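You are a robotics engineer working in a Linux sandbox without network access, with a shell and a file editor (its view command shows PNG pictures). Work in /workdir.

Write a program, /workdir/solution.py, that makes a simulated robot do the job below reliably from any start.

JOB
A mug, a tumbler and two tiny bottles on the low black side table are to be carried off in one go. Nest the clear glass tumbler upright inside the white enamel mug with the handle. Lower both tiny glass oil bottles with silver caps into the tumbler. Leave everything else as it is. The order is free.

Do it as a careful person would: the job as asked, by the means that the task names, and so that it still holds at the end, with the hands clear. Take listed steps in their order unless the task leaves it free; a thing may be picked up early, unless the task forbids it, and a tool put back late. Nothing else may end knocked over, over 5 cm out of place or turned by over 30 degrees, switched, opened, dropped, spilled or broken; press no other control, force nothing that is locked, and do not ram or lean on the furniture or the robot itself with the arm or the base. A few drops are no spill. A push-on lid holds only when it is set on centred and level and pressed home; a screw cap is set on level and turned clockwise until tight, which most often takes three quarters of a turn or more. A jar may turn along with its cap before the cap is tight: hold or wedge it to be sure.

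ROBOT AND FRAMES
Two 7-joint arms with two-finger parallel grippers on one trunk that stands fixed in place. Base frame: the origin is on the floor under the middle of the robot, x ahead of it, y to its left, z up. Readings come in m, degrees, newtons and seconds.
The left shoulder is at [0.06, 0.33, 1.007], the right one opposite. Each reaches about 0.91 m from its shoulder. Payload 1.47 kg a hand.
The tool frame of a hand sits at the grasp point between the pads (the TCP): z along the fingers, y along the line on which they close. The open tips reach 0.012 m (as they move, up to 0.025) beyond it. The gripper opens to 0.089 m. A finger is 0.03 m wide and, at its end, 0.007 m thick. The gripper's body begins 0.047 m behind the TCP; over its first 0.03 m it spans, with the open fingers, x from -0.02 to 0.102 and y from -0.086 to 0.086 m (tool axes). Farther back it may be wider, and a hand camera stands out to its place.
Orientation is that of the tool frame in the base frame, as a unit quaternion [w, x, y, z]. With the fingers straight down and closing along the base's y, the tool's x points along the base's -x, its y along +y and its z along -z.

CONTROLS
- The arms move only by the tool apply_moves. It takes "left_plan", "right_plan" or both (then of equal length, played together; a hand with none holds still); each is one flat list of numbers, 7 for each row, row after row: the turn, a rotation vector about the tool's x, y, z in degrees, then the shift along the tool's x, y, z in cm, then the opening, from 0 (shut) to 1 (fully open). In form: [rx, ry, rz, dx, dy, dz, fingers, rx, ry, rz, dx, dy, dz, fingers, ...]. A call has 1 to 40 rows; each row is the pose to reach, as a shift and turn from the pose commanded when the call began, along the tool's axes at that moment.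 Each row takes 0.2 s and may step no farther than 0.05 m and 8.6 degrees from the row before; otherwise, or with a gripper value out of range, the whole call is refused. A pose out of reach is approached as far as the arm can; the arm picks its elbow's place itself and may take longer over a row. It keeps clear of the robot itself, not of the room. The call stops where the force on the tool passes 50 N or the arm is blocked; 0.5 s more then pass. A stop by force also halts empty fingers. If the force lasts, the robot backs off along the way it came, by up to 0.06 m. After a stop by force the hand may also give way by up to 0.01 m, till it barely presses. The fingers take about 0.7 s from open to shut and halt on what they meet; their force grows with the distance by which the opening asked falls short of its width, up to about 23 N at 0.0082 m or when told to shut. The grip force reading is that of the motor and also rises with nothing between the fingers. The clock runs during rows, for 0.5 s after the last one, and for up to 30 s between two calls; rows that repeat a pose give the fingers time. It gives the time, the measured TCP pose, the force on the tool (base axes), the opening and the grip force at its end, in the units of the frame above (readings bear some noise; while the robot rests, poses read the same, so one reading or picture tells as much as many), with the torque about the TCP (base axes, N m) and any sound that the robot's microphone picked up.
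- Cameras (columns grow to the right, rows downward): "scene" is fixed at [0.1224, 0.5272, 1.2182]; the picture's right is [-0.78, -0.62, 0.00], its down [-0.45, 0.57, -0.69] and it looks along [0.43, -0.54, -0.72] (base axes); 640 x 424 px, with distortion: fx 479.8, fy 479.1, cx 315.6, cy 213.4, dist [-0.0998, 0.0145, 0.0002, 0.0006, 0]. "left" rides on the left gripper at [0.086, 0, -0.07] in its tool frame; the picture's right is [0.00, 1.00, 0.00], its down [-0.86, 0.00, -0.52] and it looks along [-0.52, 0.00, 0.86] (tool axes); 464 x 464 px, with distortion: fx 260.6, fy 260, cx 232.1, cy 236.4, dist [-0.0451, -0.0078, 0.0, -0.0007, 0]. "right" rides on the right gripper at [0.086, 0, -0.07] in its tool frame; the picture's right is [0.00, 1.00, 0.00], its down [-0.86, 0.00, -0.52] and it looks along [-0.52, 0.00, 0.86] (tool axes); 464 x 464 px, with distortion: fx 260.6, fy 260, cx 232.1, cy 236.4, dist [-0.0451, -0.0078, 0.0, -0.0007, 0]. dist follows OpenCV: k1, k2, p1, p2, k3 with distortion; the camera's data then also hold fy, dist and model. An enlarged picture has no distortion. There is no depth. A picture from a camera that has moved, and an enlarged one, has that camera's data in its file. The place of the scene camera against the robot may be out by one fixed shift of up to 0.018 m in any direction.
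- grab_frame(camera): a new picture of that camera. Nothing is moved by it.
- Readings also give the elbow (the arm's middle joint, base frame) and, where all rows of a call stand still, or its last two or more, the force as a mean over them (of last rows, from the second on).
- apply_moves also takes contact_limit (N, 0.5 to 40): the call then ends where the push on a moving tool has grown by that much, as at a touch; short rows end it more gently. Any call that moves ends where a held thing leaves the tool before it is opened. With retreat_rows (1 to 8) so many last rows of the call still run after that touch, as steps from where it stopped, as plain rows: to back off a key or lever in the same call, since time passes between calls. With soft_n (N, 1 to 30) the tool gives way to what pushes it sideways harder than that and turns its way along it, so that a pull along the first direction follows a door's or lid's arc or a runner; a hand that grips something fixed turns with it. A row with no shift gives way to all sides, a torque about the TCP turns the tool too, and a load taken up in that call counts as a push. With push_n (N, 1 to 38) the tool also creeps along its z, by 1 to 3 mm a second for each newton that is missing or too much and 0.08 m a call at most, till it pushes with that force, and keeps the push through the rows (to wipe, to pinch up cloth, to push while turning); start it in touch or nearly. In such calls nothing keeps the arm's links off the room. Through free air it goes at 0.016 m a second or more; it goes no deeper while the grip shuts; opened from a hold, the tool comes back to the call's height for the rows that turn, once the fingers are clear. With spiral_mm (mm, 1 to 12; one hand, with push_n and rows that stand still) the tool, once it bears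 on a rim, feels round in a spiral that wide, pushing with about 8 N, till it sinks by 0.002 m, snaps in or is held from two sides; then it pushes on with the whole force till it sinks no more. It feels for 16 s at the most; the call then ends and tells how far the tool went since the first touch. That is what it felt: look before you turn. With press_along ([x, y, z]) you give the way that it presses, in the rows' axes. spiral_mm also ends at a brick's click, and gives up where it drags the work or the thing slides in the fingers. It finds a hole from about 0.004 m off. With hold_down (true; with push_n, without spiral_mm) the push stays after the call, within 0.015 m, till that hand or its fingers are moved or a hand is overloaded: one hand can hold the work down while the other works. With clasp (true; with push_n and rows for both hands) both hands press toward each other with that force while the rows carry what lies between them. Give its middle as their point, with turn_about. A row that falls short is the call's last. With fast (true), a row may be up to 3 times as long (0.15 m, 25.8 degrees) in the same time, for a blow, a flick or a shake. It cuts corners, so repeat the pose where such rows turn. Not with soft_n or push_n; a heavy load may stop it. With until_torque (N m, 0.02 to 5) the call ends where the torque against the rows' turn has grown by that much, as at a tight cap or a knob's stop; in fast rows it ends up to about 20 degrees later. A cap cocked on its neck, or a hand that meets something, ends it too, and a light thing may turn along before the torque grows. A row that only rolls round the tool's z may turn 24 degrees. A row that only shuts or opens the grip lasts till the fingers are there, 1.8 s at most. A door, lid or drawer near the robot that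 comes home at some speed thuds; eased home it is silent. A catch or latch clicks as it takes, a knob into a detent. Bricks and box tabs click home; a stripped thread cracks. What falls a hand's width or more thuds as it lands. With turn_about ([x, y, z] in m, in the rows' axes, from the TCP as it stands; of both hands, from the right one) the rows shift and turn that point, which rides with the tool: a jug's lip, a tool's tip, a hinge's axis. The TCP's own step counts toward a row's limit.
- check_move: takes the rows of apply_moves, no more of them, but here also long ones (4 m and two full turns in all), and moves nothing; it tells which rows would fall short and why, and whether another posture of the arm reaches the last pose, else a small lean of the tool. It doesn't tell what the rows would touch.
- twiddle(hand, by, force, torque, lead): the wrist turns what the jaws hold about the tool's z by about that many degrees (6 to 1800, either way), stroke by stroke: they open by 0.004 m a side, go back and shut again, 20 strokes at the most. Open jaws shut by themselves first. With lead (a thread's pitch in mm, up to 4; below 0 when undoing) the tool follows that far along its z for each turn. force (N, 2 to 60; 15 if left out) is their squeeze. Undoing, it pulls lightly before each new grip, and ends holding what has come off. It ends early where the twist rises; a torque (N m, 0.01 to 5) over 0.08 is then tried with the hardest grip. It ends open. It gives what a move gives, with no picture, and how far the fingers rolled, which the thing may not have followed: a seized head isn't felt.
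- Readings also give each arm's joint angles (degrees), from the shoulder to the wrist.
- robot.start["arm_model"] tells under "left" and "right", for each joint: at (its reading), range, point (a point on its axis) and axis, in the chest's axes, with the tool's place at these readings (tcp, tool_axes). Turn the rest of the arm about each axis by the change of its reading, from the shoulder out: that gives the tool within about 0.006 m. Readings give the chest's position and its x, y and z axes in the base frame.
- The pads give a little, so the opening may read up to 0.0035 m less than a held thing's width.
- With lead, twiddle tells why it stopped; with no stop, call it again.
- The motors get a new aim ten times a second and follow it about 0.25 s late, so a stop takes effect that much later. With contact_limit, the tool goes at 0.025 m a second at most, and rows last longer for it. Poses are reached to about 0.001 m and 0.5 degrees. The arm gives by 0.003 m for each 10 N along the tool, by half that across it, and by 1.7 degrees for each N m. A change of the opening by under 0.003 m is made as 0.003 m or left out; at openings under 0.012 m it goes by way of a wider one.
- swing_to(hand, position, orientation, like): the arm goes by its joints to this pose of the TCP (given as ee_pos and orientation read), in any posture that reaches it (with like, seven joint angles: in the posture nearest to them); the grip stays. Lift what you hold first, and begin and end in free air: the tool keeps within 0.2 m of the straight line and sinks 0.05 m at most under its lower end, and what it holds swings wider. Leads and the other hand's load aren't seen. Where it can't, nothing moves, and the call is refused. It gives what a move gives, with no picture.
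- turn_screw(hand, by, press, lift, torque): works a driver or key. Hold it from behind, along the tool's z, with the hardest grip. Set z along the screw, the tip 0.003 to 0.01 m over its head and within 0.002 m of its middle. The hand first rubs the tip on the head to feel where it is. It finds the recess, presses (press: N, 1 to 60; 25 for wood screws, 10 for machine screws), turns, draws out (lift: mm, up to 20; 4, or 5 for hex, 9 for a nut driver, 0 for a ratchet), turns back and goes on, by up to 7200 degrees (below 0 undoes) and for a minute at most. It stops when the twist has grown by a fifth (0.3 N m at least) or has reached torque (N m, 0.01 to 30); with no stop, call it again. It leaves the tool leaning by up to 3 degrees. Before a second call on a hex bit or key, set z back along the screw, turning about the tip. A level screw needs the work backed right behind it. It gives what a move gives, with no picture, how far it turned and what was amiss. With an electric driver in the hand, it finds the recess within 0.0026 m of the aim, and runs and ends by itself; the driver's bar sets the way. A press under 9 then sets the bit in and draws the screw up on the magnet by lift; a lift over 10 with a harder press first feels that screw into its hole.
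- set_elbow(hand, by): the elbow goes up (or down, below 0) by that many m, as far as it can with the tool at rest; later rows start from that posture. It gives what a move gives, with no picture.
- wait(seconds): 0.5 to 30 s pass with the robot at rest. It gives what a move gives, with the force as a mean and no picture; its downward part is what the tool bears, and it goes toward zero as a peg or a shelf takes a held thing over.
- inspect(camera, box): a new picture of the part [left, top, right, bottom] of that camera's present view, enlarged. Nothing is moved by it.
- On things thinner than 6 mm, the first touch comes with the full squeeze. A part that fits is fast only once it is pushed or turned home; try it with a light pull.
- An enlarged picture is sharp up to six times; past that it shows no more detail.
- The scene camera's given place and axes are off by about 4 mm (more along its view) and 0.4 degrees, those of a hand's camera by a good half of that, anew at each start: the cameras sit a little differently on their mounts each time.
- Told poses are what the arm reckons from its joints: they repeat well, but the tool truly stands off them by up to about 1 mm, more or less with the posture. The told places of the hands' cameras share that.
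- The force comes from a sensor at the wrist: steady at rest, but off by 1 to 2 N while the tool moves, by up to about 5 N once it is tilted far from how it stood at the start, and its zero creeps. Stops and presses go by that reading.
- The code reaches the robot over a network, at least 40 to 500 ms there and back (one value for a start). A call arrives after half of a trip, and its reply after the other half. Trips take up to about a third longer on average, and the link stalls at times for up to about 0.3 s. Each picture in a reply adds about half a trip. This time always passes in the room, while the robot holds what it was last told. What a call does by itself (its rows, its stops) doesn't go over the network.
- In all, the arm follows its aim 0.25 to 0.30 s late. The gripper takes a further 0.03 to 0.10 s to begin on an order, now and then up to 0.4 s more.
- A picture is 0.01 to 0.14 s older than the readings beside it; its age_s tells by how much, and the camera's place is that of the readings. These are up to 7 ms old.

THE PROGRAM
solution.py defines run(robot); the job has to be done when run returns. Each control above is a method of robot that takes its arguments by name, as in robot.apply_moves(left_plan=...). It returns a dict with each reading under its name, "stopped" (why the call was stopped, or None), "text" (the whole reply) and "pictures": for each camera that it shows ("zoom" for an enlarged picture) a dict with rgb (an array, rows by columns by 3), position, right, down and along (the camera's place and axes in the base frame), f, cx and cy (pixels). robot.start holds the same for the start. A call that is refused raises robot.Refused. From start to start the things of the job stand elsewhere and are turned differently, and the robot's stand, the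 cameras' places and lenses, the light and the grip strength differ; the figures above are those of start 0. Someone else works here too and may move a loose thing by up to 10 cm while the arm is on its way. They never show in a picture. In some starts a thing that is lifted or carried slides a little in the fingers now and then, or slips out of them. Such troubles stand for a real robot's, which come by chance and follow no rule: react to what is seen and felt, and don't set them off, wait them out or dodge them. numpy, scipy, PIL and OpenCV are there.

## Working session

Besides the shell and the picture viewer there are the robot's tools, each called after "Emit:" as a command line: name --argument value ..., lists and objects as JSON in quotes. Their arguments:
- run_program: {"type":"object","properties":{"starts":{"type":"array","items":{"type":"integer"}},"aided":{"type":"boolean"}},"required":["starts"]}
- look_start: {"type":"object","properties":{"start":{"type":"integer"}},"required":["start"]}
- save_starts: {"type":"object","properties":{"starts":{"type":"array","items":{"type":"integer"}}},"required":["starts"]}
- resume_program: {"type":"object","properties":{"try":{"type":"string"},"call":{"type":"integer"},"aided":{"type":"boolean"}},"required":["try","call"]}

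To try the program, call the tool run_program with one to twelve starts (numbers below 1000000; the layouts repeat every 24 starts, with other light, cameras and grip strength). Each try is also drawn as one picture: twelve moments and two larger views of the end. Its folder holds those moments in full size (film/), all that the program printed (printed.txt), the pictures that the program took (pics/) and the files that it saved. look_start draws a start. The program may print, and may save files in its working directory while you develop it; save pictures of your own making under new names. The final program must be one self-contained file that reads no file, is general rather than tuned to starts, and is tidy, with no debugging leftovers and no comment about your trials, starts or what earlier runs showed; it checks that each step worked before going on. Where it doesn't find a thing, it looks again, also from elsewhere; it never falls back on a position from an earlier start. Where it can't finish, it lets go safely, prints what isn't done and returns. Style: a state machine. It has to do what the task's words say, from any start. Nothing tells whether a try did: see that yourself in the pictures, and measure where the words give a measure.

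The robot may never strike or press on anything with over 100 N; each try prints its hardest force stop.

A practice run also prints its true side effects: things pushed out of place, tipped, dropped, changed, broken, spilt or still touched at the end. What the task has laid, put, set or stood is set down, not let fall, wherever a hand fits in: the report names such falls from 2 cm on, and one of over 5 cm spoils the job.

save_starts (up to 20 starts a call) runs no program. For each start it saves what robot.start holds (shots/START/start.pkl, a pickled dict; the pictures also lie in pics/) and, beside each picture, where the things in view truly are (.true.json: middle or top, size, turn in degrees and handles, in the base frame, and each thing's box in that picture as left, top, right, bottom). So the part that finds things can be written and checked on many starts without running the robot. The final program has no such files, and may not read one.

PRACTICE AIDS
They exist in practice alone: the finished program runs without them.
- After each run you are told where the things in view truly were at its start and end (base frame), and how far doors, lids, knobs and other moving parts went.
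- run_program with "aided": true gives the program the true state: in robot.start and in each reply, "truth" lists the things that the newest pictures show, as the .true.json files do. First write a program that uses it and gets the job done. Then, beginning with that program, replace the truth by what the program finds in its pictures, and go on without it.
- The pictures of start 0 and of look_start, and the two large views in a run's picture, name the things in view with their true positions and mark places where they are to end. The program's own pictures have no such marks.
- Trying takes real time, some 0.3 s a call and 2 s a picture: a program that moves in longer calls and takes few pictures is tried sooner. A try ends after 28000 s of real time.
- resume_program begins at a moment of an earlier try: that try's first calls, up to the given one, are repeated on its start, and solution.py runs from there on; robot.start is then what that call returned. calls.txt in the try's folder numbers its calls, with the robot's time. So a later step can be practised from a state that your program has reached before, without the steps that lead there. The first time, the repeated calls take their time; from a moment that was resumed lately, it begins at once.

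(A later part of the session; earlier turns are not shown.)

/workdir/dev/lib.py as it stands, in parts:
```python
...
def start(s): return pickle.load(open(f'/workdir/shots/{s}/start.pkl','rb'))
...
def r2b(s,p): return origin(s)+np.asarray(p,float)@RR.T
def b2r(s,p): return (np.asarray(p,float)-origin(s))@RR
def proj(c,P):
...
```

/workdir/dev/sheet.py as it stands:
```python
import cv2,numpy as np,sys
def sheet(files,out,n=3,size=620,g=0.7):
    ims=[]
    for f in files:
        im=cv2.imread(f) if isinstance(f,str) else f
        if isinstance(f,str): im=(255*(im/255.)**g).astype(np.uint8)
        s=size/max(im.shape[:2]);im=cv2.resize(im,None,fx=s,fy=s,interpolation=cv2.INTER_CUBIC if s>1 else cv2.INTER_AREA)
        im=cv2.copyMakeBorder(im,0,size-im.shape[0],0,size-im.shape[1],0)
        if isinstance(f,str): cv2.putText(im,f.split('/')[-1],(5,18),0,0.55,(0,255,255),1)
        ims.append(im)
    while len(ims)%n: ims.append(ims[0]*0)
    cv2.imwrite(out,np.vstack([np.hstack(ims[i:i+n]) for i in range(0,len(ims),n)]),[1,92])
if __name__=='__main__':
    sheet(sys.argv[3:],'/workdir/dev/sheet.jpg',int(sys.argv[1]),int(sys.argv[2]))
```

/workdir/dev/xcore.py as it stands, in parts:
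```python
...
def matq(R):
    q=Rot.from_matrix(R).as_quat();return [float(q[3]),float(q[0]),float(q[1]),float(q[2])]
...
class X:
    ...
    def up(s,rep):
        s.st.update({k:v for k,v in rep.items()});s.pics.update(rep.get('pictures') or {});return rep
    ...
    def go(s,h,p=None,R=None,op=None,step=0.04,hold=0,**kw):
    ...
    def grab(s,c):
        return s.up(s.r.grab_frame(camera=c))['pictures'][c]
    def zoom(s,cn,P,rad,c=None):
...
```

View /workdir/dev/t.png

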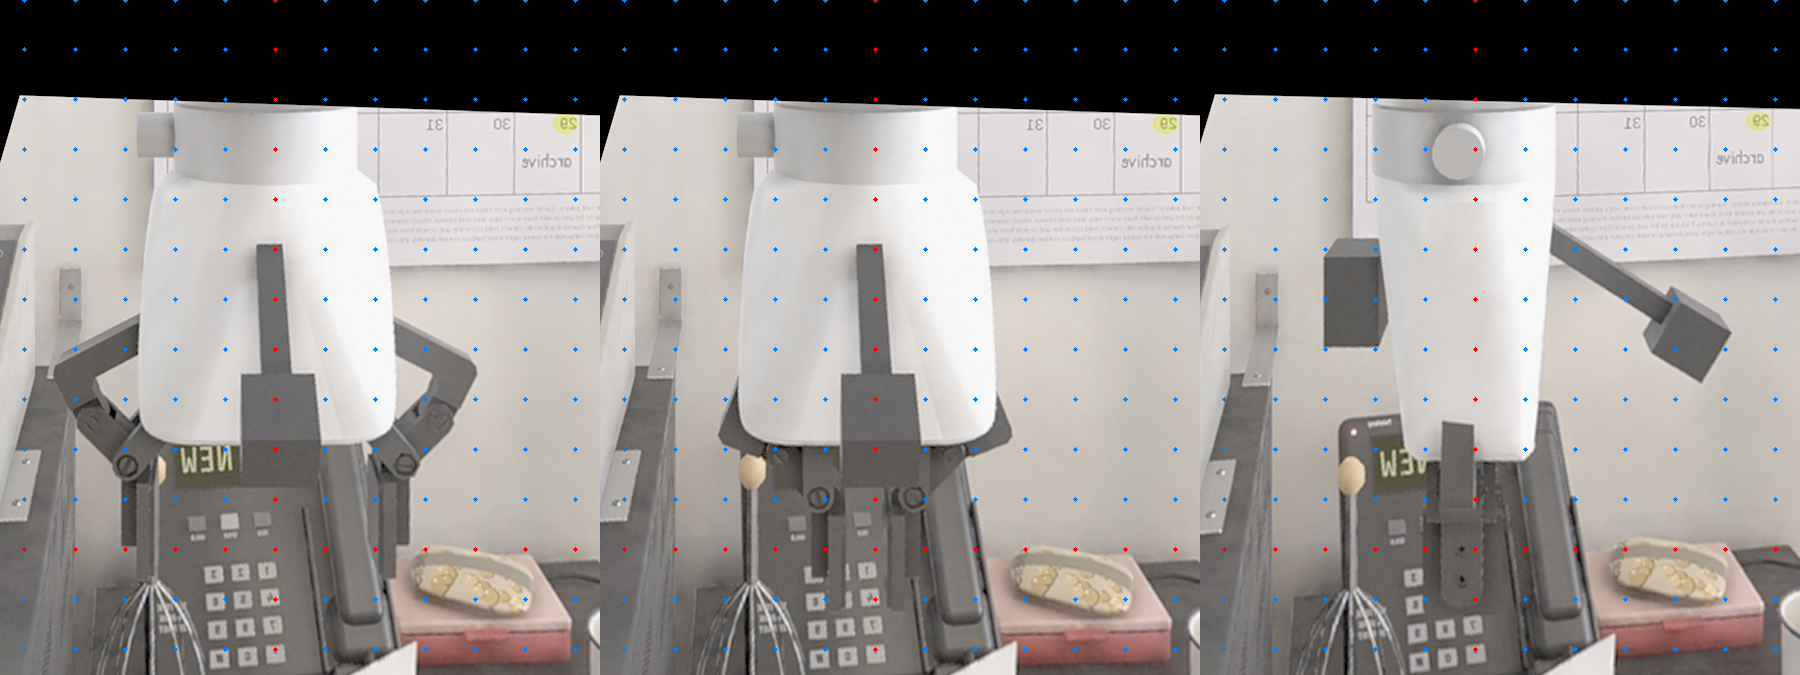

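```bash
mkdir -p /workdir/src; cd /workdir/src; cat > a_head.py <<'E'
"""Nest the glass tumbler in the enamel mug and lower both tiny oil bottles into the tumbler.

The program is a state machine (class Job). It finds the table and the things on it in its
pictures, calibrates the hand cameras on those things, and plans each motion against a model
of the arms and the room. A bottle that cannot be taken from above and brought to the tumbler
by one hand is first stood on a free spot of the table. Lengths are in metres.
"""
from dataclasses import dataclass, field

import cv2
import numpy as np
from scipy import ndimage
from scipy.optimize import least_squares
from scipy.spatial.transform import Rotation

HANDS = ("left", "right")
UP = np.array([0.0, 0.0, 1.0])
FULL_OPEN = 0.0889


class Trouble(Exception):
    """A step did not work out; the state machine decides what follows."""


# ---------------------------------------------------------------- geometry

def unit(v):
    v = np.asarray(v, float)
    return v / np.linalg.norm(v, axis=-1, keepdims=True)


def heading(degrees):
    a = np.radians(degrees)
    return np.stack([np.cos(a), np.sin(a), np.zeros_like(a)], -1)


def bearing(v):
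    return float(np.degrees(np.arctan2(v[1], v[0])))


def at_height(p, z):
    return np.array([p[0], p[1], z], float)


def flat_distance(a, b):
    return np.linalg.norm(np.asarray(a)[..., :2] - np.asarray(b)[..., :2], axis=-1)


def turn(axis, degrees):
    return Rotation.from_rotvec(unit(axis) * np.radians(degrees)).as_matrix()


def angle_between(a, b):
    return np.degrees(Rotation.from_matrix(a.T @ b).magnitude())


def tool_axes(yaw, tilt=0.0, lean=0.0):
    """Fingers down with the camera on the side `yaw`, then pointed toward that side by `tilt`
    and sideways by `lean`."""
    x = heading(yaw)
    axes = np.stack([x, np.cross(-UP, x), -UP], 1)
    return axes @ turn([0, 1, 0], tilt) @ turn([1, 0, 0], lean)


@dataclass
class Pose:
    p: np.ndarray
    R: np.ndarray

    def shifted(self, by):
        return Pose(self.p + by, self.R)

    def to_base(self, local):
        return self.p + np.asarray(local) @ self.R.T

    def to_local(self, points):
        return (np.asarray(points) - self.p) @ self.R


def poses_between(a, b, step, step_degrees):
    """Evenly spaced poses on the straight way from a to b, without a itself."""
    spin = Rotation.from_matrix(a.R.T @ b.R).as_rotvec()
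    n = int(max(1, np.ceil(np.linalg.norm(b.p - a.p) / step),
                np.ceil(np.degrees(np.linalg.norm(spin)) / step_degrees)))
    return [Pose(a.p + (b.p - a.p) * k / n, a.R @ Rotation.from_rotvec(spin * k / n).as_matrix())
            for k in range(1, n + 1)]


E
cat > b_arm.py <<'E'
# ---------------------------------------------------------------- the arms' shape and motion

def tip_reach(opening):
    """How far the finger tips stand beyond the TCP at this opening."""
    return np.sqrt(0.055 ** 2 - (opening / 2 - 0.009) ** 2) - 0.030


def hand_spheres(opening):
    """Spheres (x, y, z, radius in the tool frame) that cover the gripper and its camera."""
    tip, half = tip_reach(opening), opening / 2
    swing = np.arcsin((half - 0.009) / 0.055) + np.radians(33)
    spheres = []
    for side in (-1, 1):
        for x in (-0.0105, 0.0, 0.0105):
            spheres += [(x, side * (half + 0.004), tip - back, 0.005)
                        for back in (0.005, 0.014, 0.023, 0.032)]
        spheres += [(x, side * (half + 0.011), tip - 0.046, 0.010) for x in (-0.008, 0.008)]
        spheres += [(0, side * (half + 0.026), tip - 0.061, 0.012),
                    (0, side * (0.035 + 0.044 * np.sin(swing)), -0.091 + 0.044 * np.cos(swing), 0.012)]
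        spheres += [(0, side * 0.030, -0.068, 0.027), (0, side * 0.022, -0.100, 0.035),
                    (0, side * 0.012, -0.132, 0.040)]
    spheres += [(0, 0, -0.068, 0.027), (-0.040, 0, -0.105, 0.028), (0, -0.044, -0.165, 0.015),
                (0.088, 0, -0.076, 0.022), (0.066, 0, -0.094, 0.012), (0.048, 0, -0.108, 0.012),
                (0, 0, -0.170, 0.041), (0, 0, -0.205, 0.045), (0, 0, -0.245, 0.052)]
    return np.array(spheres)


class Arm:
    """Kinematics of one arm for batches of joint angles (radians), in the base frame."""

    def __init__(self, model, chest):
        self.zero = np.radians(model["at"])
        self.low, self.high = np.radians(model["range"]).T
        self.points = chest.to_base(model["point"])
        self.axes = unit(np.array(model["axis"]) @ chest.R.T)
        self.tcp = chest.to_base(model["tcp"])
        self.tool = Rotation.from_matrix(chest.R @ np.array(model["tool_axes"]).T).as_matrix()
        self.cross = [np.cross(np.eye(3), axis) for axis in self.axes]
        self.shoulder = self.points[1]
        upper, elbow, wrist = self.points[2:5]
        fore = self.axes[4] * ((elbow - wrist) @ self.axes[4])
        links = [(1, self.shoulder + (upper - self.shoulder) * k, 0.080) for k in (0.0, 0.3, 0.6)]
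        links += [(3, elbow + self.axes[3] * k, 0.075) for k in (-0.035, 0.035)]
        links += [(3, wrist + fore * k, 0.062) for k in (0.9, 0.7, 0.55)]
        links += [(4, wrist + fore * k, 0.070) for k in (0.38, 0.2)]
        links += [(4, wrist + self.axes[5] * k, 0.056) for k in (-0.035, 0.0, 0.035)]
        self.link_index = [link[0] for link in links]
        self.link_centres = np.array([link[1] for link in links])
        self.link_radii = np.array([link[2] for link in links])

    def frames(self, q):
        """Rotation and shift of each link against the arm's reference posture."""
        R = np.broadcast_to(np.eye(3), (len(q), 3, 3))
        t = np.zeros((len(q), 3))
        out = []
        for j, K in enumerate(self.cross):
            a = (q[:, j] - self.zero[j])[:, None, None]
            joint = np.eye(3) + np.sin(a) * K + (1 - np.cos(a)) * (K @ K)
            turned = R @ joint
            t = t + R @ self.points[j] - turned @ self.points[j]
            R = turned
            out.append((R, t))
        return out

    def forward(self, q):
        R, t = self.frames(q)[-1]
        return R @ self.tcp + t, R @ self.tool

    def pose(self, q):
        p, R = self.forward(q[None])
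        return Pose(p[0], R[0])

    def solve(self, p, R, q, rounds=40):
        """Joint angles near q for the tool poses p, R, and whether each pose is reached."""
        q = np.array(q, float)
        margin = np.radians(4)
        for k in range(rounds + 1):
            frames = self.frames(q)
            tcp = frames[-1][0] @ self.tcp + frames[-1][1]
            spin = Rotation.from_matrix(R @ (frames[-1][0] @ self.tool).transpose(0, 2, 1)).as_rotvec()
            error = np.concatenate([p - tcp, 0.25 * spin], 1)
            size = np.linalg.norm(error, axis=1)
            if k == rounds or size.max() < 2e-4:
                break
            axes = np.stack([F @ self.axes[j] for j, (F, _) in enumerate(frames)], 1)
            points = np.stack([F @ self.points[j] + t for j, (F, t) in enumerate(frames)], 1)
            J = np.concatenate([np.cross(axes, tcp[:, None] - points), 0.25 * axes], 2)
            damping = (1e-5 + 0.02 * size)[:, None, None] * np.eye(6)
            step = (J @ np.linalg.solve(J.transpose(0, 2, 1) @ J + damping, error[..., None]))[..., 0]
            step /= np.maximum(1, np.abs(step).max(1, keepdims=True) / 0.4)
            q = np.clip(q + step, self.low + margin, self.high - margin)
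        return q, size < 6e-4

    def stretch(self, q):
        """Distance from the shoulder to the wrist; it is largest with a straight elbow."""
        R, t = self.frames(q)[4]
        return np.linalg.norm(R @ self.points[4] + t - self.shoulder, axis=1)

    def spheres(self, q, on_tool):
        """Centres (n, m, 3) and radii (m) of the links' spheres followed by those on the tool."""
        frames = self.frames(q)
        links = [frames[j][0] @ c + frames[j][1] for j, c in zip(self.link_index, self.link_centres)]
        R, t = frames[-1]
        tool = (self.tcp + on_tool[:, :3] @ self.tool.T) @ R.transpose(0, 2, 1) + t[:, None]
        return (np.concatenate([np.stack(links, 1), tool], 1),
                np.concatenate([self.link_radii, on_tool[:, 3]]))


E
cd ../dev; cat > t4.py <<'E'
from lib import *
exec(open('../src/a_head.py').read()+open('../src/b_arm.py').read())
ims=[]
for s in [12,21,17,7,1,4]:
    d=start(s);c=d['pictures']['scene']
    im=cv2.resize(c['rgb'][...,::-1],None,fx=1.5,fy=1.5)
    for h in HANDS:
        a=Arm(d['arm_model'][h],Pose(np.array(d['chest position']),np.array(d['chest axes']).T))
        C,r=a.spheres(np.radians([d[h+'_joint angles']]),hand_spheres(0.0889))
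        for p,rr in zip(C[0],r):
            z=(p-c['position'])@c['along']
            if z>0.15 and np.linalg.norm(p-c['position'])<1.6*z: cv2.circle(im,tuple(np.int32(proj(c,p)*1.5)),int(1.5*rr*c['f']/z),(0,0,255) if h=='left' else (0,160,0),1,cv2.LINE_AA)
    ims.append(im)
cv2.imwrite('t.jpg',np.vstack([np.hstack(ims[i:i+2]) for i in (0,2,4)]))
d=start(13)
for h,q,p in [('right',[-75.9, 53.3, 93.7, 135.3, -60.3, 66.8, -175.7],[0.4592, -0.2504, 0.8408]),('left',[-7.9, 38.5, 8.7, 134.0, -34.7, 9.8, -146.8],[0.4681,0.2825,0.6297]),('right',[-29.9, 68.3, 59.3, 101.3, -71.3, 57.4, -150.1],[0.5801,-0.1409,0.6806])]:
    a=Arm(d['arm_model'][h],Pose(np.array(d['chest position']),np.array(d['chest axes']).T))
    P=a.pose(np.radians(q));print(P.p-p,P.R.round(2))
    print(a.pose(np.zeros(7)))
E
python3 t4.py
```

```text
[0.00020215 0.00034807 0.00010032] [[-0.64 -0.77  0.  ]
 [-0.77  0.64  0.  ]
 [-0.01 -0.   -1.  ]]
Pose(p=array([-0.04106402, -0.32997548,  1.88941744]), R=array([[-9.99999967e-01,  1.82469118e-04,  1.80618472e-04],
       [-1.82474562e-04, -9.99999983e-01, -3.01278999e-05],
       [ 1.80612972e-04, -3.01608571e-05,  9.99999983e-01]]))
[ 9.33653335e-05  8.33031812e-04 -1.57161024e-04] [[-1.  0. -0.]
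 [ 0.  1.  0.]
 [ 0.  0. -1.]]
Pose(p=array([-0.0413251 ,  0.3300432 ,  1.88941081]), R=array([[-9.99999943e-01,  3.33205265e-04, -6.07232976e-05],
       [-3.33205569e-04, -9.99999944e-01,  4.99938747e-06],
       [-6.07216284e-05,  5.01962052e-06,  9.99999998e-01]]))
[ 1.40420096e-04  1.72912413e-04 -5.93946907e-05] [[-0.87 -0.5  -0.  ]
 [-0.5   0.87  0.  ]
 [-0.    0.   -1.  ]]
Pose(p=array([-0.04106402, -0.32997548,  1.88941744]), R=array([[-9.99999967e-01,  1.82469118e-04,  1.80618472e-04],
       [-1.82474562e-04, -9.99999983e-01, -3.01278999e-05],
       [ 1.80612972e-04, -3.01608571e-05,  9.99999983e-01]]))
```

View /workdir/dev/t.jpg

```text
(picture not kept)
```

```bash
cd /workdir/dev; cat > t5.py <<'E'
from lib import *
import time
exec(open('../src/a_head.py').read()+open('../src/b_arm.py').read())
boxes=np.array([[-0.085,-0.258,0,0.465,0.243,0.45-0.02],[0.48,-0.318,0,1.1,0.25,0.735],[0.505,-0.295,0,1.1,0.25,0.78],[0.505,-0.2,0,1.1,0.25,0.83],[0.505,-0.08,0,1.1,0.25,0.92],
 [-2,0.245,0,2,1,3],[0.19,0.02,0,0.42,0.25,0.56],[0.19,0.08,0,0.42,0.25,0.68]])
cyl=[[-0.27,0,0.035,1.8],[0.4115,-0.045,0.048,0.56],[0.4115,-0.045,0.035,0.585],[0.4115,-0.045,0.018,0.61],[0.4115,-0.045,0.012,0.725],[0.2666,-0.159,0.025,0.55],[0.2666,-0.159,0.036,0.633]]
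def sdf(P,cyl):
    c=(boxes[:,:3]+boxes[:,3:])/2;h=(boxes[:,3:]-boxes[:,:3])/2
    d=np.abs(P[...,None,:]-c)-h
    d=np.linalg.norm(np.maximum(d,0),axis=-1)+np.minimum(d.max(-1),0)
    cy=np.array(cyl);e=np.stack([np.linalg.norm(P[...,None,:2]-cy[:,:2],axis=-1)-cy[:,2],P[...,None,2]-cy[:,3]],-1)
    e=np.linalg.norm(np.maximum(e,0),axis=-1)+np.minimum(e.max(-1),0)
    return np.minimum(d.min(-1),e.min(-1))
for s in [0,1,3,5,6,8,10,18]:
    d=start(s)
    for name,G,op,extra in [('A',[0.395,-0.115,0.45+0.032],0.036,[[0.435,-0.131,0.012,0.478]]),('B',[0.435,-0.131,0.45+0.019],0.036,[]),('Atop',[0.395,-0.115,0.45+0.046],0.026,[[0.435,-0.131,0.012,0.478]])]:
      for h in HANDS:
        a=Arm(d['arm_model'][h],Pose(np.array(d['chest position']),np.array(d['chest axes']).T))
        cand=[(y,t) for y in range(-180,180,10) for t in ([0] if name=='Atop' else range(-50,61,5))]
        R=np.array([tool_axes(y-45,t) for y,t in cand]);p=r2b(s,G)-R[:,:,2]*(tip_reach(0.024)-0.008)
        sp=hand_spheres(op)
        hc=(sdf(b2r(s,p[:,None]+sp[:,:3]@R.transpose(0,2,1)),cyl+extra)-sp[:,3]).min(1)
        k=np.where(hc>0.002)[0]
        if not len(k): print(s,name,h,'hand none');continue
        res=[]
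        for q7 in (-150,0,150):
            q0=np.radians([0,50,0,80,0,20,q7]);q0[0]=np.arctan2(*(r2b(s,G)-a.shoulder)[1::-1])*a.axes[0][2]
            q,ok=a.solve(p[k],R[k],np.tile(q0,(len(k),1)),60)
            C,r=a.spheres(q,sp);cl=(sdf(b2r(s,C),cyl+extra)-r).min(1);st=a.stretch(q)
            res+=[(round(float(cl[i]),3),cand[k[i]],round(float(st[i]),3),np.degrees(q[i]).round().astype(int).tolist()) for i in np.where(ok&(st<0.645))[0]]
        res.sort(reverse=True)
        print(s,name,h,len(res),[r[:3] for r in res[:1]],'up',[r for r in res if r[1][1]>0][:1],'dn',[r for r in res if r[1][1]<0][:1])
E
time python3 t5.py
```

```text
0 A left 0 [] up [] dn []
0 A right 118 [(0.005, (70, 40), 0.585)] up [(0.005, (70, 40), 0.585, [45, 100, -44, 74, -29, -38, 71])] dn [(0.005, (-110, -40), 0.586, [-7, 106, 57, 74, 29, -38, 88])]
0 B left 0 [] up [] dn []
0 B right 65 [(0.014, (50, 60), 0.619)] up [(0.014, (50, 60), 0.619, [37, 112, -14, 58, 35, -44, 6])] dn [(0.013, (-130, -40), 0.596, [54, 111, -66, 70, -38, -30, -57])]
0 Atop left hand none
0 Atop right hand none
1 A left 86 [(0.005, (70, 40), 0.566)] up [(0.005, (70, 40), 0.566, [55, 87, -34, 81, -49, 7, 129])] dn [(0.005, (-110, -40), 0.572, [50, 85, -29, 80, -63, 11, -43])]
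1 A right 97 [(0.005, (70, 40), 0.636)] up [(0.005, (70, 40), 0.636, [53, 103, -13, 45, 77, -9, -45])] dn [(0.005, (-110, -40), 0.633, [49, 101, -38, 48, -65, -12, -69])]
1 B left 59 [(0.013, (50, 50), 0.594)] up [(0.013, (50, 50), 0.594, [71, 113, -44, 71, 61, -11, 35])] dn [(0.013, (-130, -45), 0.635, [50, 106, -14, 47, 96, -25, 139])]
1 B right 47 [(0.014, (50, 55), 0.623)] up [(0.014, (50, 55), 0.623, [68, 113, -62, 55, -47, 0, 142])] dn [(0.013, (-130, -40), 0.627, [47, 97, -25, 53, -62, 6, -68])]
1 Atop left hand none
1 Atop right hand none
3 A left 0 [] up [] dn []
3 A right 100 [(0.005, (70, 40), 0.635)] up [(0.005, (70, 40), 0.635, [15, 102, -26, 47, -60, -25, 71])] dn [(0.005, (-110, -40), 0.626, [-6, 105, 55, 54, 53, -22, 63])]
3 B left 0 [] up [] dn []
3 B right 61 [(0.014, (50, 55), 0.635)] up [(0.014, (50, 55), 0.635, [20, 113, -11, 46, 19, -32, 3])] dn [(0.013, (-130, -40), 0.639, [23, 106, -45, 43, -60, -18, -71])]
3 Atop left hand none
3 Atop right hand none
5 A left 43 [(0.005, (70, 40), 0.63)] up [(0.005, (70, 40), 0.63, [52, 95, -19, 51, -39, 32, 113])] dn [(0.005, (-110, -40), 0.631, [49, 95, -14, 50, -48, 35, -64])]
5 A right 123 [(0.005, (70, 40), 0.57)] up [(0.005, (70, 40), 0.57, [1, 100, 45, 80, 25, -41, -71])] dn [(0.005, (-110, -40), 0.572, [59, 106, -56, 80, -25, -42, -91])]
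5 B left 34 [(0.0, (50, 60), 0.644)] up [(0.0, (50, 60), 0.644, [60, 113, -45, 37, -47, 26, 130])] dn [(-0.005, (-130, -30), 0.642, [52, 105, -30, 39, 5, 22, -116])]
5 B right 67 [(0.014, (50, 60), 0.61)] up [(0.014, (50, 60), 0.61, [47, 111, -16, 63, 43, -45, 8])] dn [(0.013, (-130, -40), 0.58, [64, 113, -67, 76, -38, -31, -50])]
5 Atop left hand none
5 Atop right hand none
6 A left 94 [(0.005, (70, 40), 0.532)] up [(0.005, (70, 40), 0.532, [65, 89, -43, 93, -50, -4, 139])] dn [(0.005, (-110, -40), 0.605, [47, 94, -6, 65, 102, -32, 145])]
6 A right 101 [(0.005, (70, 40), 0.632)] up [(0.005, (70, 40), 0.632, [64, 103, -24, 49, 78, -6, -29])] dn [(0.005, (-110, -40), 0.628, [56, 99, -38, 52, -65, -10, -64])]
6 B left 68 [(0.014, (50, 60), 0.606)] up [(0.014, (50, 60), 0.606, [61, 112, -23, 65, 71, -39, 6])] dn [(0.013, (-130, -40), 0.571, [42, 91, -3, 80, 54, -32, 171])]
6 B right 46 [(0.014, (50, 60), 0.622)] up [(0.014, (50, 60), 0.622, [75, 113, -60, 56, -49, 9, 147])] dn [(0.013, (-130, -40), 0.623, [53, 96, -25, 56, -61, 8, -65])]
6 Atop left hand none
6 Atop right hand none
8 A left 23 [(0.005, (70, 40), 0.639)] up [(0.005, (70, 40), 0.639, [40, 99, -19, 43, -41, 29, 106])] dn [(0.005, (-110, -40), 0.639, [38, 99, -13, 42, -50, 31, -72])]
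8 A right 67 [(0.005, (70, 40), 0.642)] up [(0.005, (70, 40), 0.642, [40, 105, -7, 39, 65, -6, -48])] dn [(0.005, (-110, -40), 0.642, [27, 103, -10, 39, -66, -5, -104])]
8 B left 1 [(-0.031, (-140, -40), 0.643)] up [] dn [(-0.031, (-140, -40), 0.643, [43, 111, -38, 38, 10, 4, -128])]
8 B right 30 [(0.013, (50, 50), 0.64)] up [(0.013, (50, 50), 0.64, [46, 112, -57, 42, -45, -4, 123])] dn [(0.013, (-130, -40), 0.642, [31, 103, -18, 40, -60, 6, -86])]
8 Atop left hand none
8 Atop right hand none
10 A left 87 [(0.005, (70, 40), 0.554)] up [(0.005, (70, 40), 0.554, [65, 84, -31, 86, -47, 13, 133])] dn [(0.005, (-110, -40), 0.558, [60, 81, -25, 84, -60, 18, -40])]
10 A right 130 [(0.005, (70, 40), 0.562)] up [(0.005, (70, 40), 0.562, [14, 98, 40, 83, 27, -48, -58])] dn [(0.005, (-110, -40), 0.548, [80, 111, -62, 88, -25, -40, -72])]
10 B left 56 [(0.011, (-140, -30), 0.578)] up [(0.01, (60, 60), 0.59, [79, 102, -43, 72, -50, 23, 149])] dn [(0.011, (-140, -30), 0.578, [54, 86, -30, 77, -65, -7, -62])]
10 B right 66 [(0.014, (50, 60), 0.606)] up [(0.014, (50, 60), 0.606, [68, 111, -22, 65, 66, -40, 7])] dn [(0.013, (-130, -40), 0.572, [49, 91, -2, 79, 52, -32, 171])]
10 Atop left hand none
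10 Atop right hand none
18 A left 86 [(0.005, (70, 40), 0.591)] up [(0.005, (70, 40), 0.591, [58, 87, -25, 72, -44, 22, 124])] dn [(0.005, (-110, -40), 0.594, [54, 86, -19, 71, -54, 25, -51])]
18 A right 129 [(0.005, (70, 40), 0.564)] up [(0.005, (70, 40), 0.564, [7, 99, 43, 82, 25, -45, -64])] dn [(0.005, (-110, -40), 0.558, [70, 109, -59, 85, -24, -41, -82])]
18 B left 49 [(0.01, (60, 60), 0.626)] up [(0.01, (60, 60), 0.626, [68, 105, -40, 54, -47, 30, 137])] dn [(0.006, (-120, -50), 0.619, [60, 97, -27, 58, -57, 26, -47])]
18 B right 66 [(0.014, (50, 60), 0.605)] up [(0.014, (50, 60), 0.605, [57, 110, -18, 65, 53, -44, 9])] dn [(0.013, (-130, -40), 0.573, [41, 91, -1, 79, 44, -32, 171])]
18 Atop left hand none
18 Atop right hand none
real	0m6.234s
user	0m6.162s
sys	0m0.218s
```

```bash
cd /workdir/dev; cat > e2.py <<'E'
def run(robot):
    x=X(robot);d=robot.start
    arms={h:Arm(d['arm_model'][h],Pose(np.array(d['chest position']),np.array(d['chest axes']).T)) for h in HANDS}
    def swing(h,P,seed):
        q,ok=arms[h].solve(P.p[None],P.R[None],np.radians([seed]),80)
        t=time.time()
        rep=x.up(robot.swing_to(hand=h,position=P.p.tolist(),orientation=matq(P.R),like=np.degrees(q[0]).tolist()))
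        print('swing',ok,np.degrees(q[0]).round(1),rep[h+'_joint angles'],(x.pose(h)[0]-P.p).round(4),rep['stopped'],rep['clock'],round(time.time()-t,1))
        return rep
    def tr(n): print('   ',[(t['name'],t['centre'],t.get('tilt'),t.get('foot_top_z')) for t in x.st['truth'] if t['name'] in n])
    O=np.array([0.4674,0.2822,0]);T=np.array([0.482,0.084,0])
    rep=swing('right',Pose(np.array([0.35,-0.35,0.85]),tool_axes(0)),[0,0,0,140,0,40,0]);print(rep['text'])
    R=tool_axes(100)
    swing('left',Pose(T+[0,0,0.72],R),[30,30,0,120,0,30,120])
    x.go('left',T+[0,0,0.58],R);x.go('left',T+[0,0,0.58],R)
    x.grab('left')
    x.go('left',T+[0,0,0.542-0.017+0.0155],R,step=0.004,contact_limit=4)
    x.go('left',op=0)
    x.go('left',T+[0,0,0.56],R,step=0.005)
    print(x.up(robot.wait(seconds=0.6))['left_contact_force'])
    x.grab('left');tr(['tumbler'])
    x.go('left',T+[0,0,0.64],R,step=0.02)
    x.go('left',O+[0,0,0.64],R,step=0.02);x.go('left',O+[0,0,0.64],R,step=0.02)
    x.grab('left');tr(['tumbler'])
    x.go('left',O+[0,0,0.555],R,step=0.004,contact_limit=4)
    x.go('left',O+[0,0,0.543],R,step=0.001,contact_limit=3)
    x.grab('left');tr(['tumbler','enamel mug'])
    x.go('left',op=0.0889)
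    x.go('left',O+[0,0,0.62],R,step=0.01)
    c=x.grab('left');tr(['tumbler','enamel mug']);x.zoom('left',O+[0,0,0.53],0.06,c)
    for w,off in [(0.016,0),(0.016,0.006),(0.016,0.012),(0.024,0),(0.024,0.012)]:
        o=O+R[:,0]*off
        x.go('left',o+[0,0,0.56],R,op=w);x.go('left',o+[0,0,0.545],R,step=0.005)
        x.go('left',o+[0,0,0.505],R,step=0.001,contact_limit=2.5)
        print('w',w,'off',off,'tip z',x.pose('left')[0][2]-tip_reach(w))
        x.grab('left');tr(['tumbler','enamel mug'])
        x.go('left',o+[0,0,0.56],R,step=0.01)
E
cat ../src/a_head.py ../src/b_arm.py xcore.py e2.py > ../solution.py
```

```text
(no output)
```

Emit:
run_program --starts '[13]' --aided true

```text
start 13: the program crashed; ended at 30 s after 16 calls; force stops 0; side effects: glass is still touched; picture: runs/005_start13/film.png
truly, at the start (base frame, m): tumbler middle [0.482, 0.084, 0.496], turned 67.0 degrees; enamel mug middle [0.456, 0.294, 0.49], turned 135.0 degrees; small oil bottle middle [0.682, -0.117, 0.461], turned -135.0 degrees; small oil bottle middle [0.665, -0.078, 0.47], turned -135.0 degrees; mixer channel one fader middle [0.711, -0.24, 0.786], slid to 0.045 (shut 0.0, open 0.06); mixer channel one mute key middle [0.74, -0.212, 0.793], slid to -0.0 (shut 0.0, open 0.002); mixer channel one pan knob middle [0.759, -0.193, 0.81], turned to -0.0 degrees (shut -135.0, open 135.0); mixer channel one bass knob middle [0.782, -0.17, 0.82], turned to -0.0 degrees (shut -135.0, open 135.0); wire head massager middle [0.726, -0.04, 0.585], turned -135.0 degrees; mixer channel one mid knob middle [0.805, -0.146, 0.83], turned to -0.0 degrees (shut -135.0, open 135.0); hand cream tube middle [0.543, -0.018, 0.553], turned -75.0 degrees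; mixer channel one treble knob middle [0.829, -0.123, 0.841], turned to -0.0 degrees (shut -135.0, open 135.0); floor lamp middle [0.276, 0.474, 0.904], turned -45.0 degrees; oil bottle cap middle [0.665, -0.078, 0.495], turned -135.0 degrees; oil bottle cap middle [0.682, -0.117, 0.475], turned -135.0 degrees; mixer channel one cue knob middle [0.852, -0.1, 0.851], turned to -135.0 degrees (shut -135.0, open 135.0)
truly, at the end (base frame, m): tumbler middle [0.468, 0.281, 0.56], turned 66.0 degrees; enamel mug middle [0.457, 0.292, 0.49], turned 135.0 degrees; small oil bottle middle [0.682, -0.117, 0.461], turned -135.0 degrees; small oil bottle middle [0.665, -0.078, 0.47], turned -135.0 degrees; bag of cashews middle [0.634, 0.314, 0.503]; memory stick middle [0.405, 0.163, 0.454], turned -25.0 degrees; handset cord middle [0.582, 0.196, 0.462]; drive case lid middle [0.64, 0.314, 0.485], turned to -0.0 degrees (shut 0.0, open 110.0); cable marker middle [0.389, 0.142, 0.452], turned -115.0 degrees; drive case middle [0.64, 0.315, 0.464], turned -42.0 degrees; phone handset middle [0.693, 0.178, 0.586], turned -47.0 degrees; phone line middle [0.603, 0.448, 0.446]; side table middle [0.597, 0.145, 0.225], turned -135.0 degrees; floor lamp middle [0.276, 0.474, 0.904], turned -45.0 degrees; hand cream tube middle [0.543, -0.018, 0.553], turned -75.0 degrees; desk phone middle [0.757, 0.138, 0.556], turned -47.0 degrees
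truly, parts that move: mixer channel one fader slides from 0 (shut) to 60 (open) mm: 45 at the start, 45 to 45 on the way, 45 at the end; mixer channel one mute key slides from 0 (shut) to 2 (open) mm: -0 at the start, -0 to -0 on the way, -0 at the end; mixer channel one pan knob turns from -135 (shut) to 135 (open) degrees: -0 at the start, -0 to -0 on the way, -0 at the end; mixer channel one bass knob turns from -135 (shut) to 135 (open) degrees: -0 at the start, -0 to -0 on the way, -0 at the end; mixer channel one mid knob turns from -135 (shut) to 135 (open) degrees: -0 at the start, -0 to -0 on the way, -0 at the end; mixer channel one treble knob turns from -135 (shut) to 135 (open) degrees: -0 at the start, -0 to -0 on the way, -0 at the end; mixer channel one cue knob turns from -135 (shut) to 135 (open) degrees: -135 at the start, -135 to -135 on the way, -135 at the end; desk phone four key slides from 0 (shut) to 2 (open) mm: -0 at the start, -0 to -0 on the way, -0 at the end
.482 0.084 0.58 ] err [ 0.1 -0.4  0.2] rot 0.53 stop None q [32.6, 52.3, -1.6, 115.4, 5.5, 12.3, 125.9] F [0.3, 0.4, -0.1] op 0.0888 0.1 clk 12.5 pics [] 1.4
left go [0.482  0.084  0.5405] err [-0.5  0.3 -0.4] rot 0.39 stop None q [31.7, 59.2, -0.8, 111.2, 6.3, 9.6, 125.1] F [-0.1, 0.4, 0.2] op 0.0888 0.0 clk 15.8 pics [] 3.5
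left go [0.4815 0.0843 0.5401] err [0.3 0.1 0.5] rot 0.0 stop None q [31.7, 59.2, -0.8, 111.2, 6.3, 9.6, 125.1] F [0.3, 0.3, 1.0] op 0.0791 27.8 clk 17.5 pics [] 5.6
left go [0.482 0.084 0.56 ] err [ 0.1 -0.7 -0.4] rot 0.29 stop None q [32.9, 55.9, -1.7, 113.1, 6.6, 11.2, 125.6] F [0.1, 0.1, -2.8] op 0.0791 28.2 clk 19.1 pics [] 5.1
[0.3, 0.1, -2.5]
    [('tumbler', [0.482, 0.083, 0.515], 1, [0.469, 0.561])]
left go [0.482 0.084 0.64 ] err [-0.9  0.4  0.3] rot 0.21 stop None q [32.9, 41.8, -2.2, 120.6, 4.3, 17.7, 127.3] F [-0.1, 0.2, -2.5] op 0.0791 27.9 clk 22.7 pics [] 5.0
left go [0.4674 0.2822 0.64  ] err [ 1.3 -1.2 -0.2] rot 0.16 stop None q [8.6, 35.4, -1.0, 136.8, 3.8, 7.8, 104.0] F [0.0, -0.4, -2.6] op 0.0791 27.5 clk 25.5 pics [] 8.9
left go [0.4674 0.2822 0.64  ] err [-0.4  1.1  0. ] rot 0.5 stop None q [7.2, 35.2, -0.2, 137.1, 3.8, 7.8, 102.9] F [0.0, 0.5, -2.3] op 0.0791 28.1 clk 26.5 pics [] 1.8
    [('tumbler', [0.467, 0.283, 0.595], 0, [0.549, 0.641])]
left go [0.4674 0.2822 0.555 ] err [ 0.6  0.5 49.2] rot 0.29 stop stopped in row 11 (left hand): the force on the tool changed by as much as was asked; the commanded pose now lies on the row's line, as far along as the tool got q [7.5, 42.4, -0.1, 134.2, 4.6, 3.4, 102.7] F [-0.3, 0.2, -2.2] op 0.0791 27.0 clk 29.9 pics [] 7.3
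Traceback (most recent call last):
  File "solution.py", line 270, in run
    x.go('left',O+[0,0,0.543],R,step=0.001,contact_limit=3)
    ~~~~^^^^^^^^^^^^^^^^^^^^^^^^^^^^^^^^^^^^^^^^^^^^^^^^^^^
  File "solution.py", line 231, in go
    rep=s.up(s.r.apply_moves(**{h+'_plan':[float(x) for r in rows for x in r]},**kw))
             ~~~~~~~~~~~~~~~^^^^^^^^^^^^^^^^^^^^^^^^^^^^^^^^^^^^^^^^^^^^^^^^^^^^^^^^
Refused: plan must be a list of 7 to 280 entries
```

```bash
cd /workdir/runs/005_start13; cut -c1-330 printed.txt | head -32; cat calls.txt; cd pics; python3 /workdir/dev/sheet.py 3 600 $(ls *left.png | tail -3)
```

```text
swing [ True] [ -2.2 -24.8  -1.9 161.9  -1.2  42.9  -3.1] [-2.1, -24.8, -1.9, 161.9, -1.5, 42.7, -2.7] [ 0.0004 -0.0001 -0.0001] None 3.6 6.2
clock: 3.6
left_ee_pos: [0.3549, 0.1654, 0.8254]
left_orientation: [0.0, 0.001, 1.0, -0.001]
left_contact_force: [0.3, 0.0, 0.0]
left_torque: [-0.01, 0.03, -0.01]
left_opening: 0.0888
left_grip_force: 0.0
left_joint angles: [43.4, -10.8, -14.9, 154.7, -4.7, 35.8, -147.5]
left_elbow: [0.0648, 0.3431, 1.3042]
right_ee_pos: [0.3504, -0.3501, 0.8499]
right_orientation: [0.002, 1.0, 0.0, 0.001]
right_contact_force: [0.2, -0.2, -0.3]
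right_torque: [0.02, 0.03, 0.01]
right_opening: 0.0888
right_grip_force: 0.0
right_joint angles: [-2.1, -24.8, -1.9, 161.9, -1.5, 42.7, -2.7]
right_elbow: [-0.015, -0.329, 1.2949]
chest position: [-0.0001, 0.0001, 1.0071]
chest axes: [[1.0, 0.0, 0.0], [0.0, 1.0, 0.0], [0.0, 0.0, 1.0]]
swing [ True] [ 32.3  29.2  -1.9 123.9   2.   26.9 128.8] [33.4, 29.3, -3.0, 123.7, 3.2, 27.3, 128.1] [ 0.0004  0.0003 -0.0001] None 9.9 8.7
left go [0.482 0.084 0.58 ] err [-0.4 -0.2 -0.1] rot 0.18 stop None q [32.7, 52.3, -1.6, 115.5, 5.6, 12.3, 126.2] F [0.4, 0.3, 0.7] op 0.0888 0.0 clk 11.5 pics [] 2.8
left go [0.482 0.084 0.58 ] err [ 0.1 -0.4  0.2] rot 0.53 stop None q [32.6, 52.3, -1.6, 115.4, 5.5, 12.3, 125.9] F [0.3, 0.4, -0.1] op 0.0888 0.1 clk 12.5 pics [] 1.4
left go [0.482  0.084  0.5405] err [-0.5  0.3 -0.4] rot 0.39 stop None q [31.7, 59.2, -0.8, 111.2, 6.3, 9.6, 125.1] F [-0.1, 0.4, 0.2] op 0.0888 0.0 clk 15.8 pics [] 3.5
left go [0.4815 0.0843 0.5401] err [0.3 0.1 0.5] rot 0.0 stop None q [31.7, 59.2, -0.8, 111.2, 6.3, 9.6, 125.1] F [0.3, 0.3, 1.0] op 0.0791 27.8 clk 17.5 pics [] 5.6
left go [0.482 0.084 0.56 ] err [ 0.1 -0.7 -0.4] rot 0.29 stop None q [32.9, 55.9, -1.7, 113.1, 6.6, 11.2, 125.6] F [0.1, 0.1, -2.8] op 0.0791 28.2 clk 19.1 pics [] 5.1
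[0.3, 0.1, -2.5]
    [('tumbler', [0.482, 0.083, 0.515], 1, [0.469, 0.561])]
left go [0.482 0.084 0.64 ] err [-0.9  0.4  0.3] rot 0.21 stop None q [32.9, 41.8, -2.2, 120.6, 4.3, 17.7, 127.3] F [-0.1, 0.2, -2.5] op 0.0791 27.9 clk 22.7 pics [] 5.0
left go [0.4674 0.2822 0.64  ] err [ 1.3 -1.2 -0.2] rot 0.16 stop None q [8.6, 35.4, -1.0, 136.8, 3.8, 7.8, 104.0] F [0.0, -0.4, -2.6] op 0.0791 27.5 clk 25.5 pics [] 8.9
left go [0.4674 0.2822 0.64  ] err [-0.4  1.1  0. ] rot 0.5 stop None q [7.2, 35.2, -0.2, 137.1, 3.8, 7.8, 102.9] F [0.0, 0.5, -2.3] op 0.0791 28.1 clk 26.5 pics [] 1.8
    [('tumbler', [0.467, 0.283, 0.595], 0, [0.549, 0.641])]
1 3.6 s swing_to
2 9.9 s swing_to
3 11.5 s apply_moves
4 12.5 s apply_moves
5 12.8 s grab_frame
6 15.8 s apply_moves
7 17.5 s apply_moves
8 19.1 s apply_moves
9 20.4 s wait
10 20.7 s grab_frame
11 22.7 s apply_moves
12 25.5 s apply_moves
13 26.5 s apply_moves
14 26.7 s grab_frame
15 29.9 s apply_moves
```

View /workdir/dev/sheet.jpg

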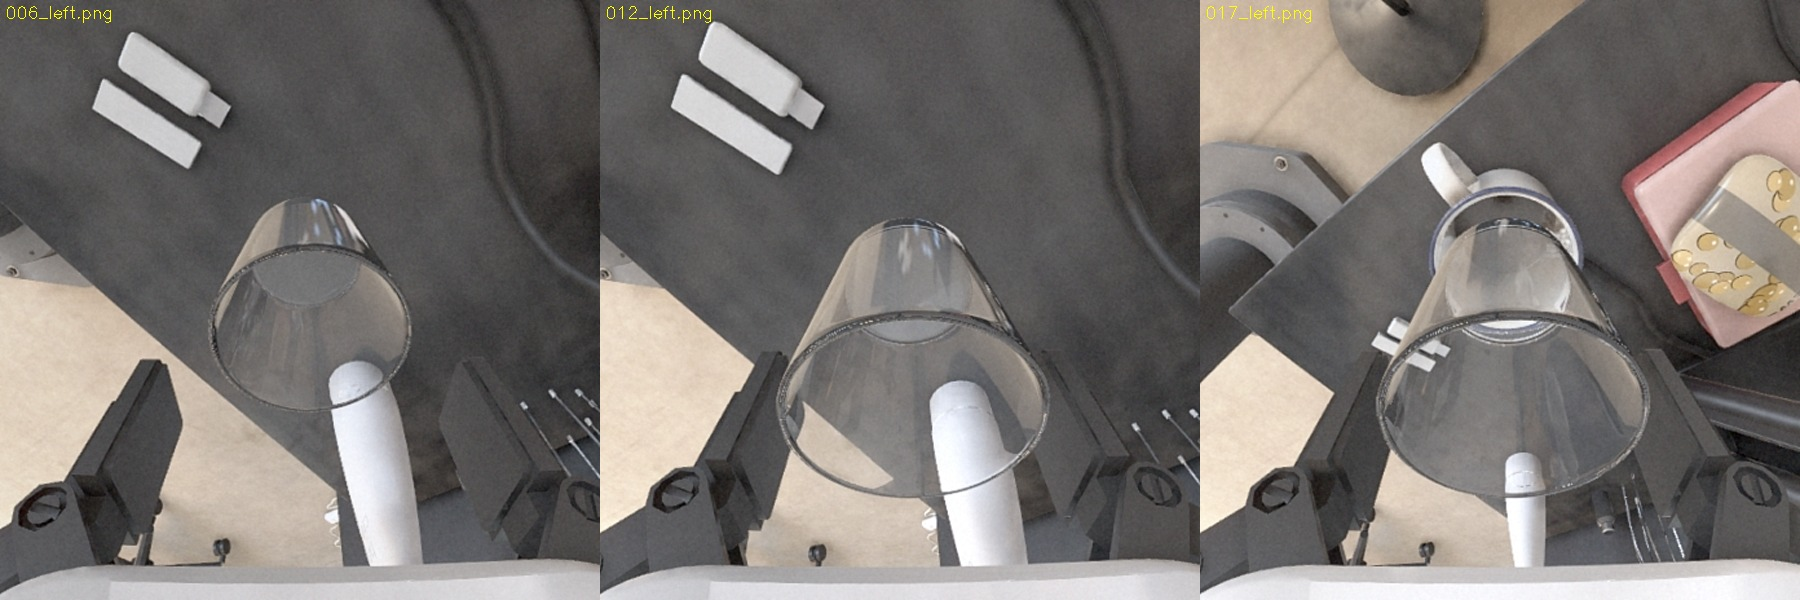

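```bash
cd /workdir/dev; cat > e3.py <<'E'
def run(robot):
    x=X(robot);d=robot.start;x.open['left']=0
    def tr(n): print('   ',[(t['name'],t['centre'],t.get('tilt'),t.get('foot_top_z')) for t in x.st['truth'] if t['name'] in n])
    O=np.array([0.4674,0.2822,0]);R=tool_axes(100)
    for z in np.arange(0.598,0.54,-0.006):
        rep=x.go('left',O+[0,0,z],R,step=0.001,contact_limit=8);tr(['tumbler','enamel mug']);print(rep['left_torque'])
        if rep['stopped']: break
    x.grab('left');tr(['tumbler','enamel mug'])
    x.go('left',op=0.0889)
    x.go('left',O+[0,0,0.62],R,step=0.01)
    c=x.grab('left');tr(['tumbler','enamel mug']);x.zoom('left',O+[0,0,0.53],0.06,c)
    top=[t for t in x.st['truth'] if t['name']=='tumbler'][0];O=at_height(top['centre'],0);top=top['foot_top_z'][1]
    for w,off in [(0.016,0),(0.016,0.006),(0.016,0.012),(0.024,0),(0.024,0.012)]:
        o=O+R[:,0]*off
        x.go('left',o+[0,0,top+0.03],R,op=w);x.go('left',o+[0,0,top-0.004],R,step=0.005)
        x.go('left',o+[0,0,top-0.042],R,step=0.001,contact_limit=2.5)
        print('w',w,'off',off,'tip depth',top-x.pose('left')[0][2]+tip_reach(w))
        tr(['tumbler','enamel mug'])
        x.go('left',o+[0,0,top+0.01],R,step=0.01)
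E
cat ../src/a_head.py ../src/b_arm.py xcore.py e3.py > ../solution.py
```

```text
(no output)
```

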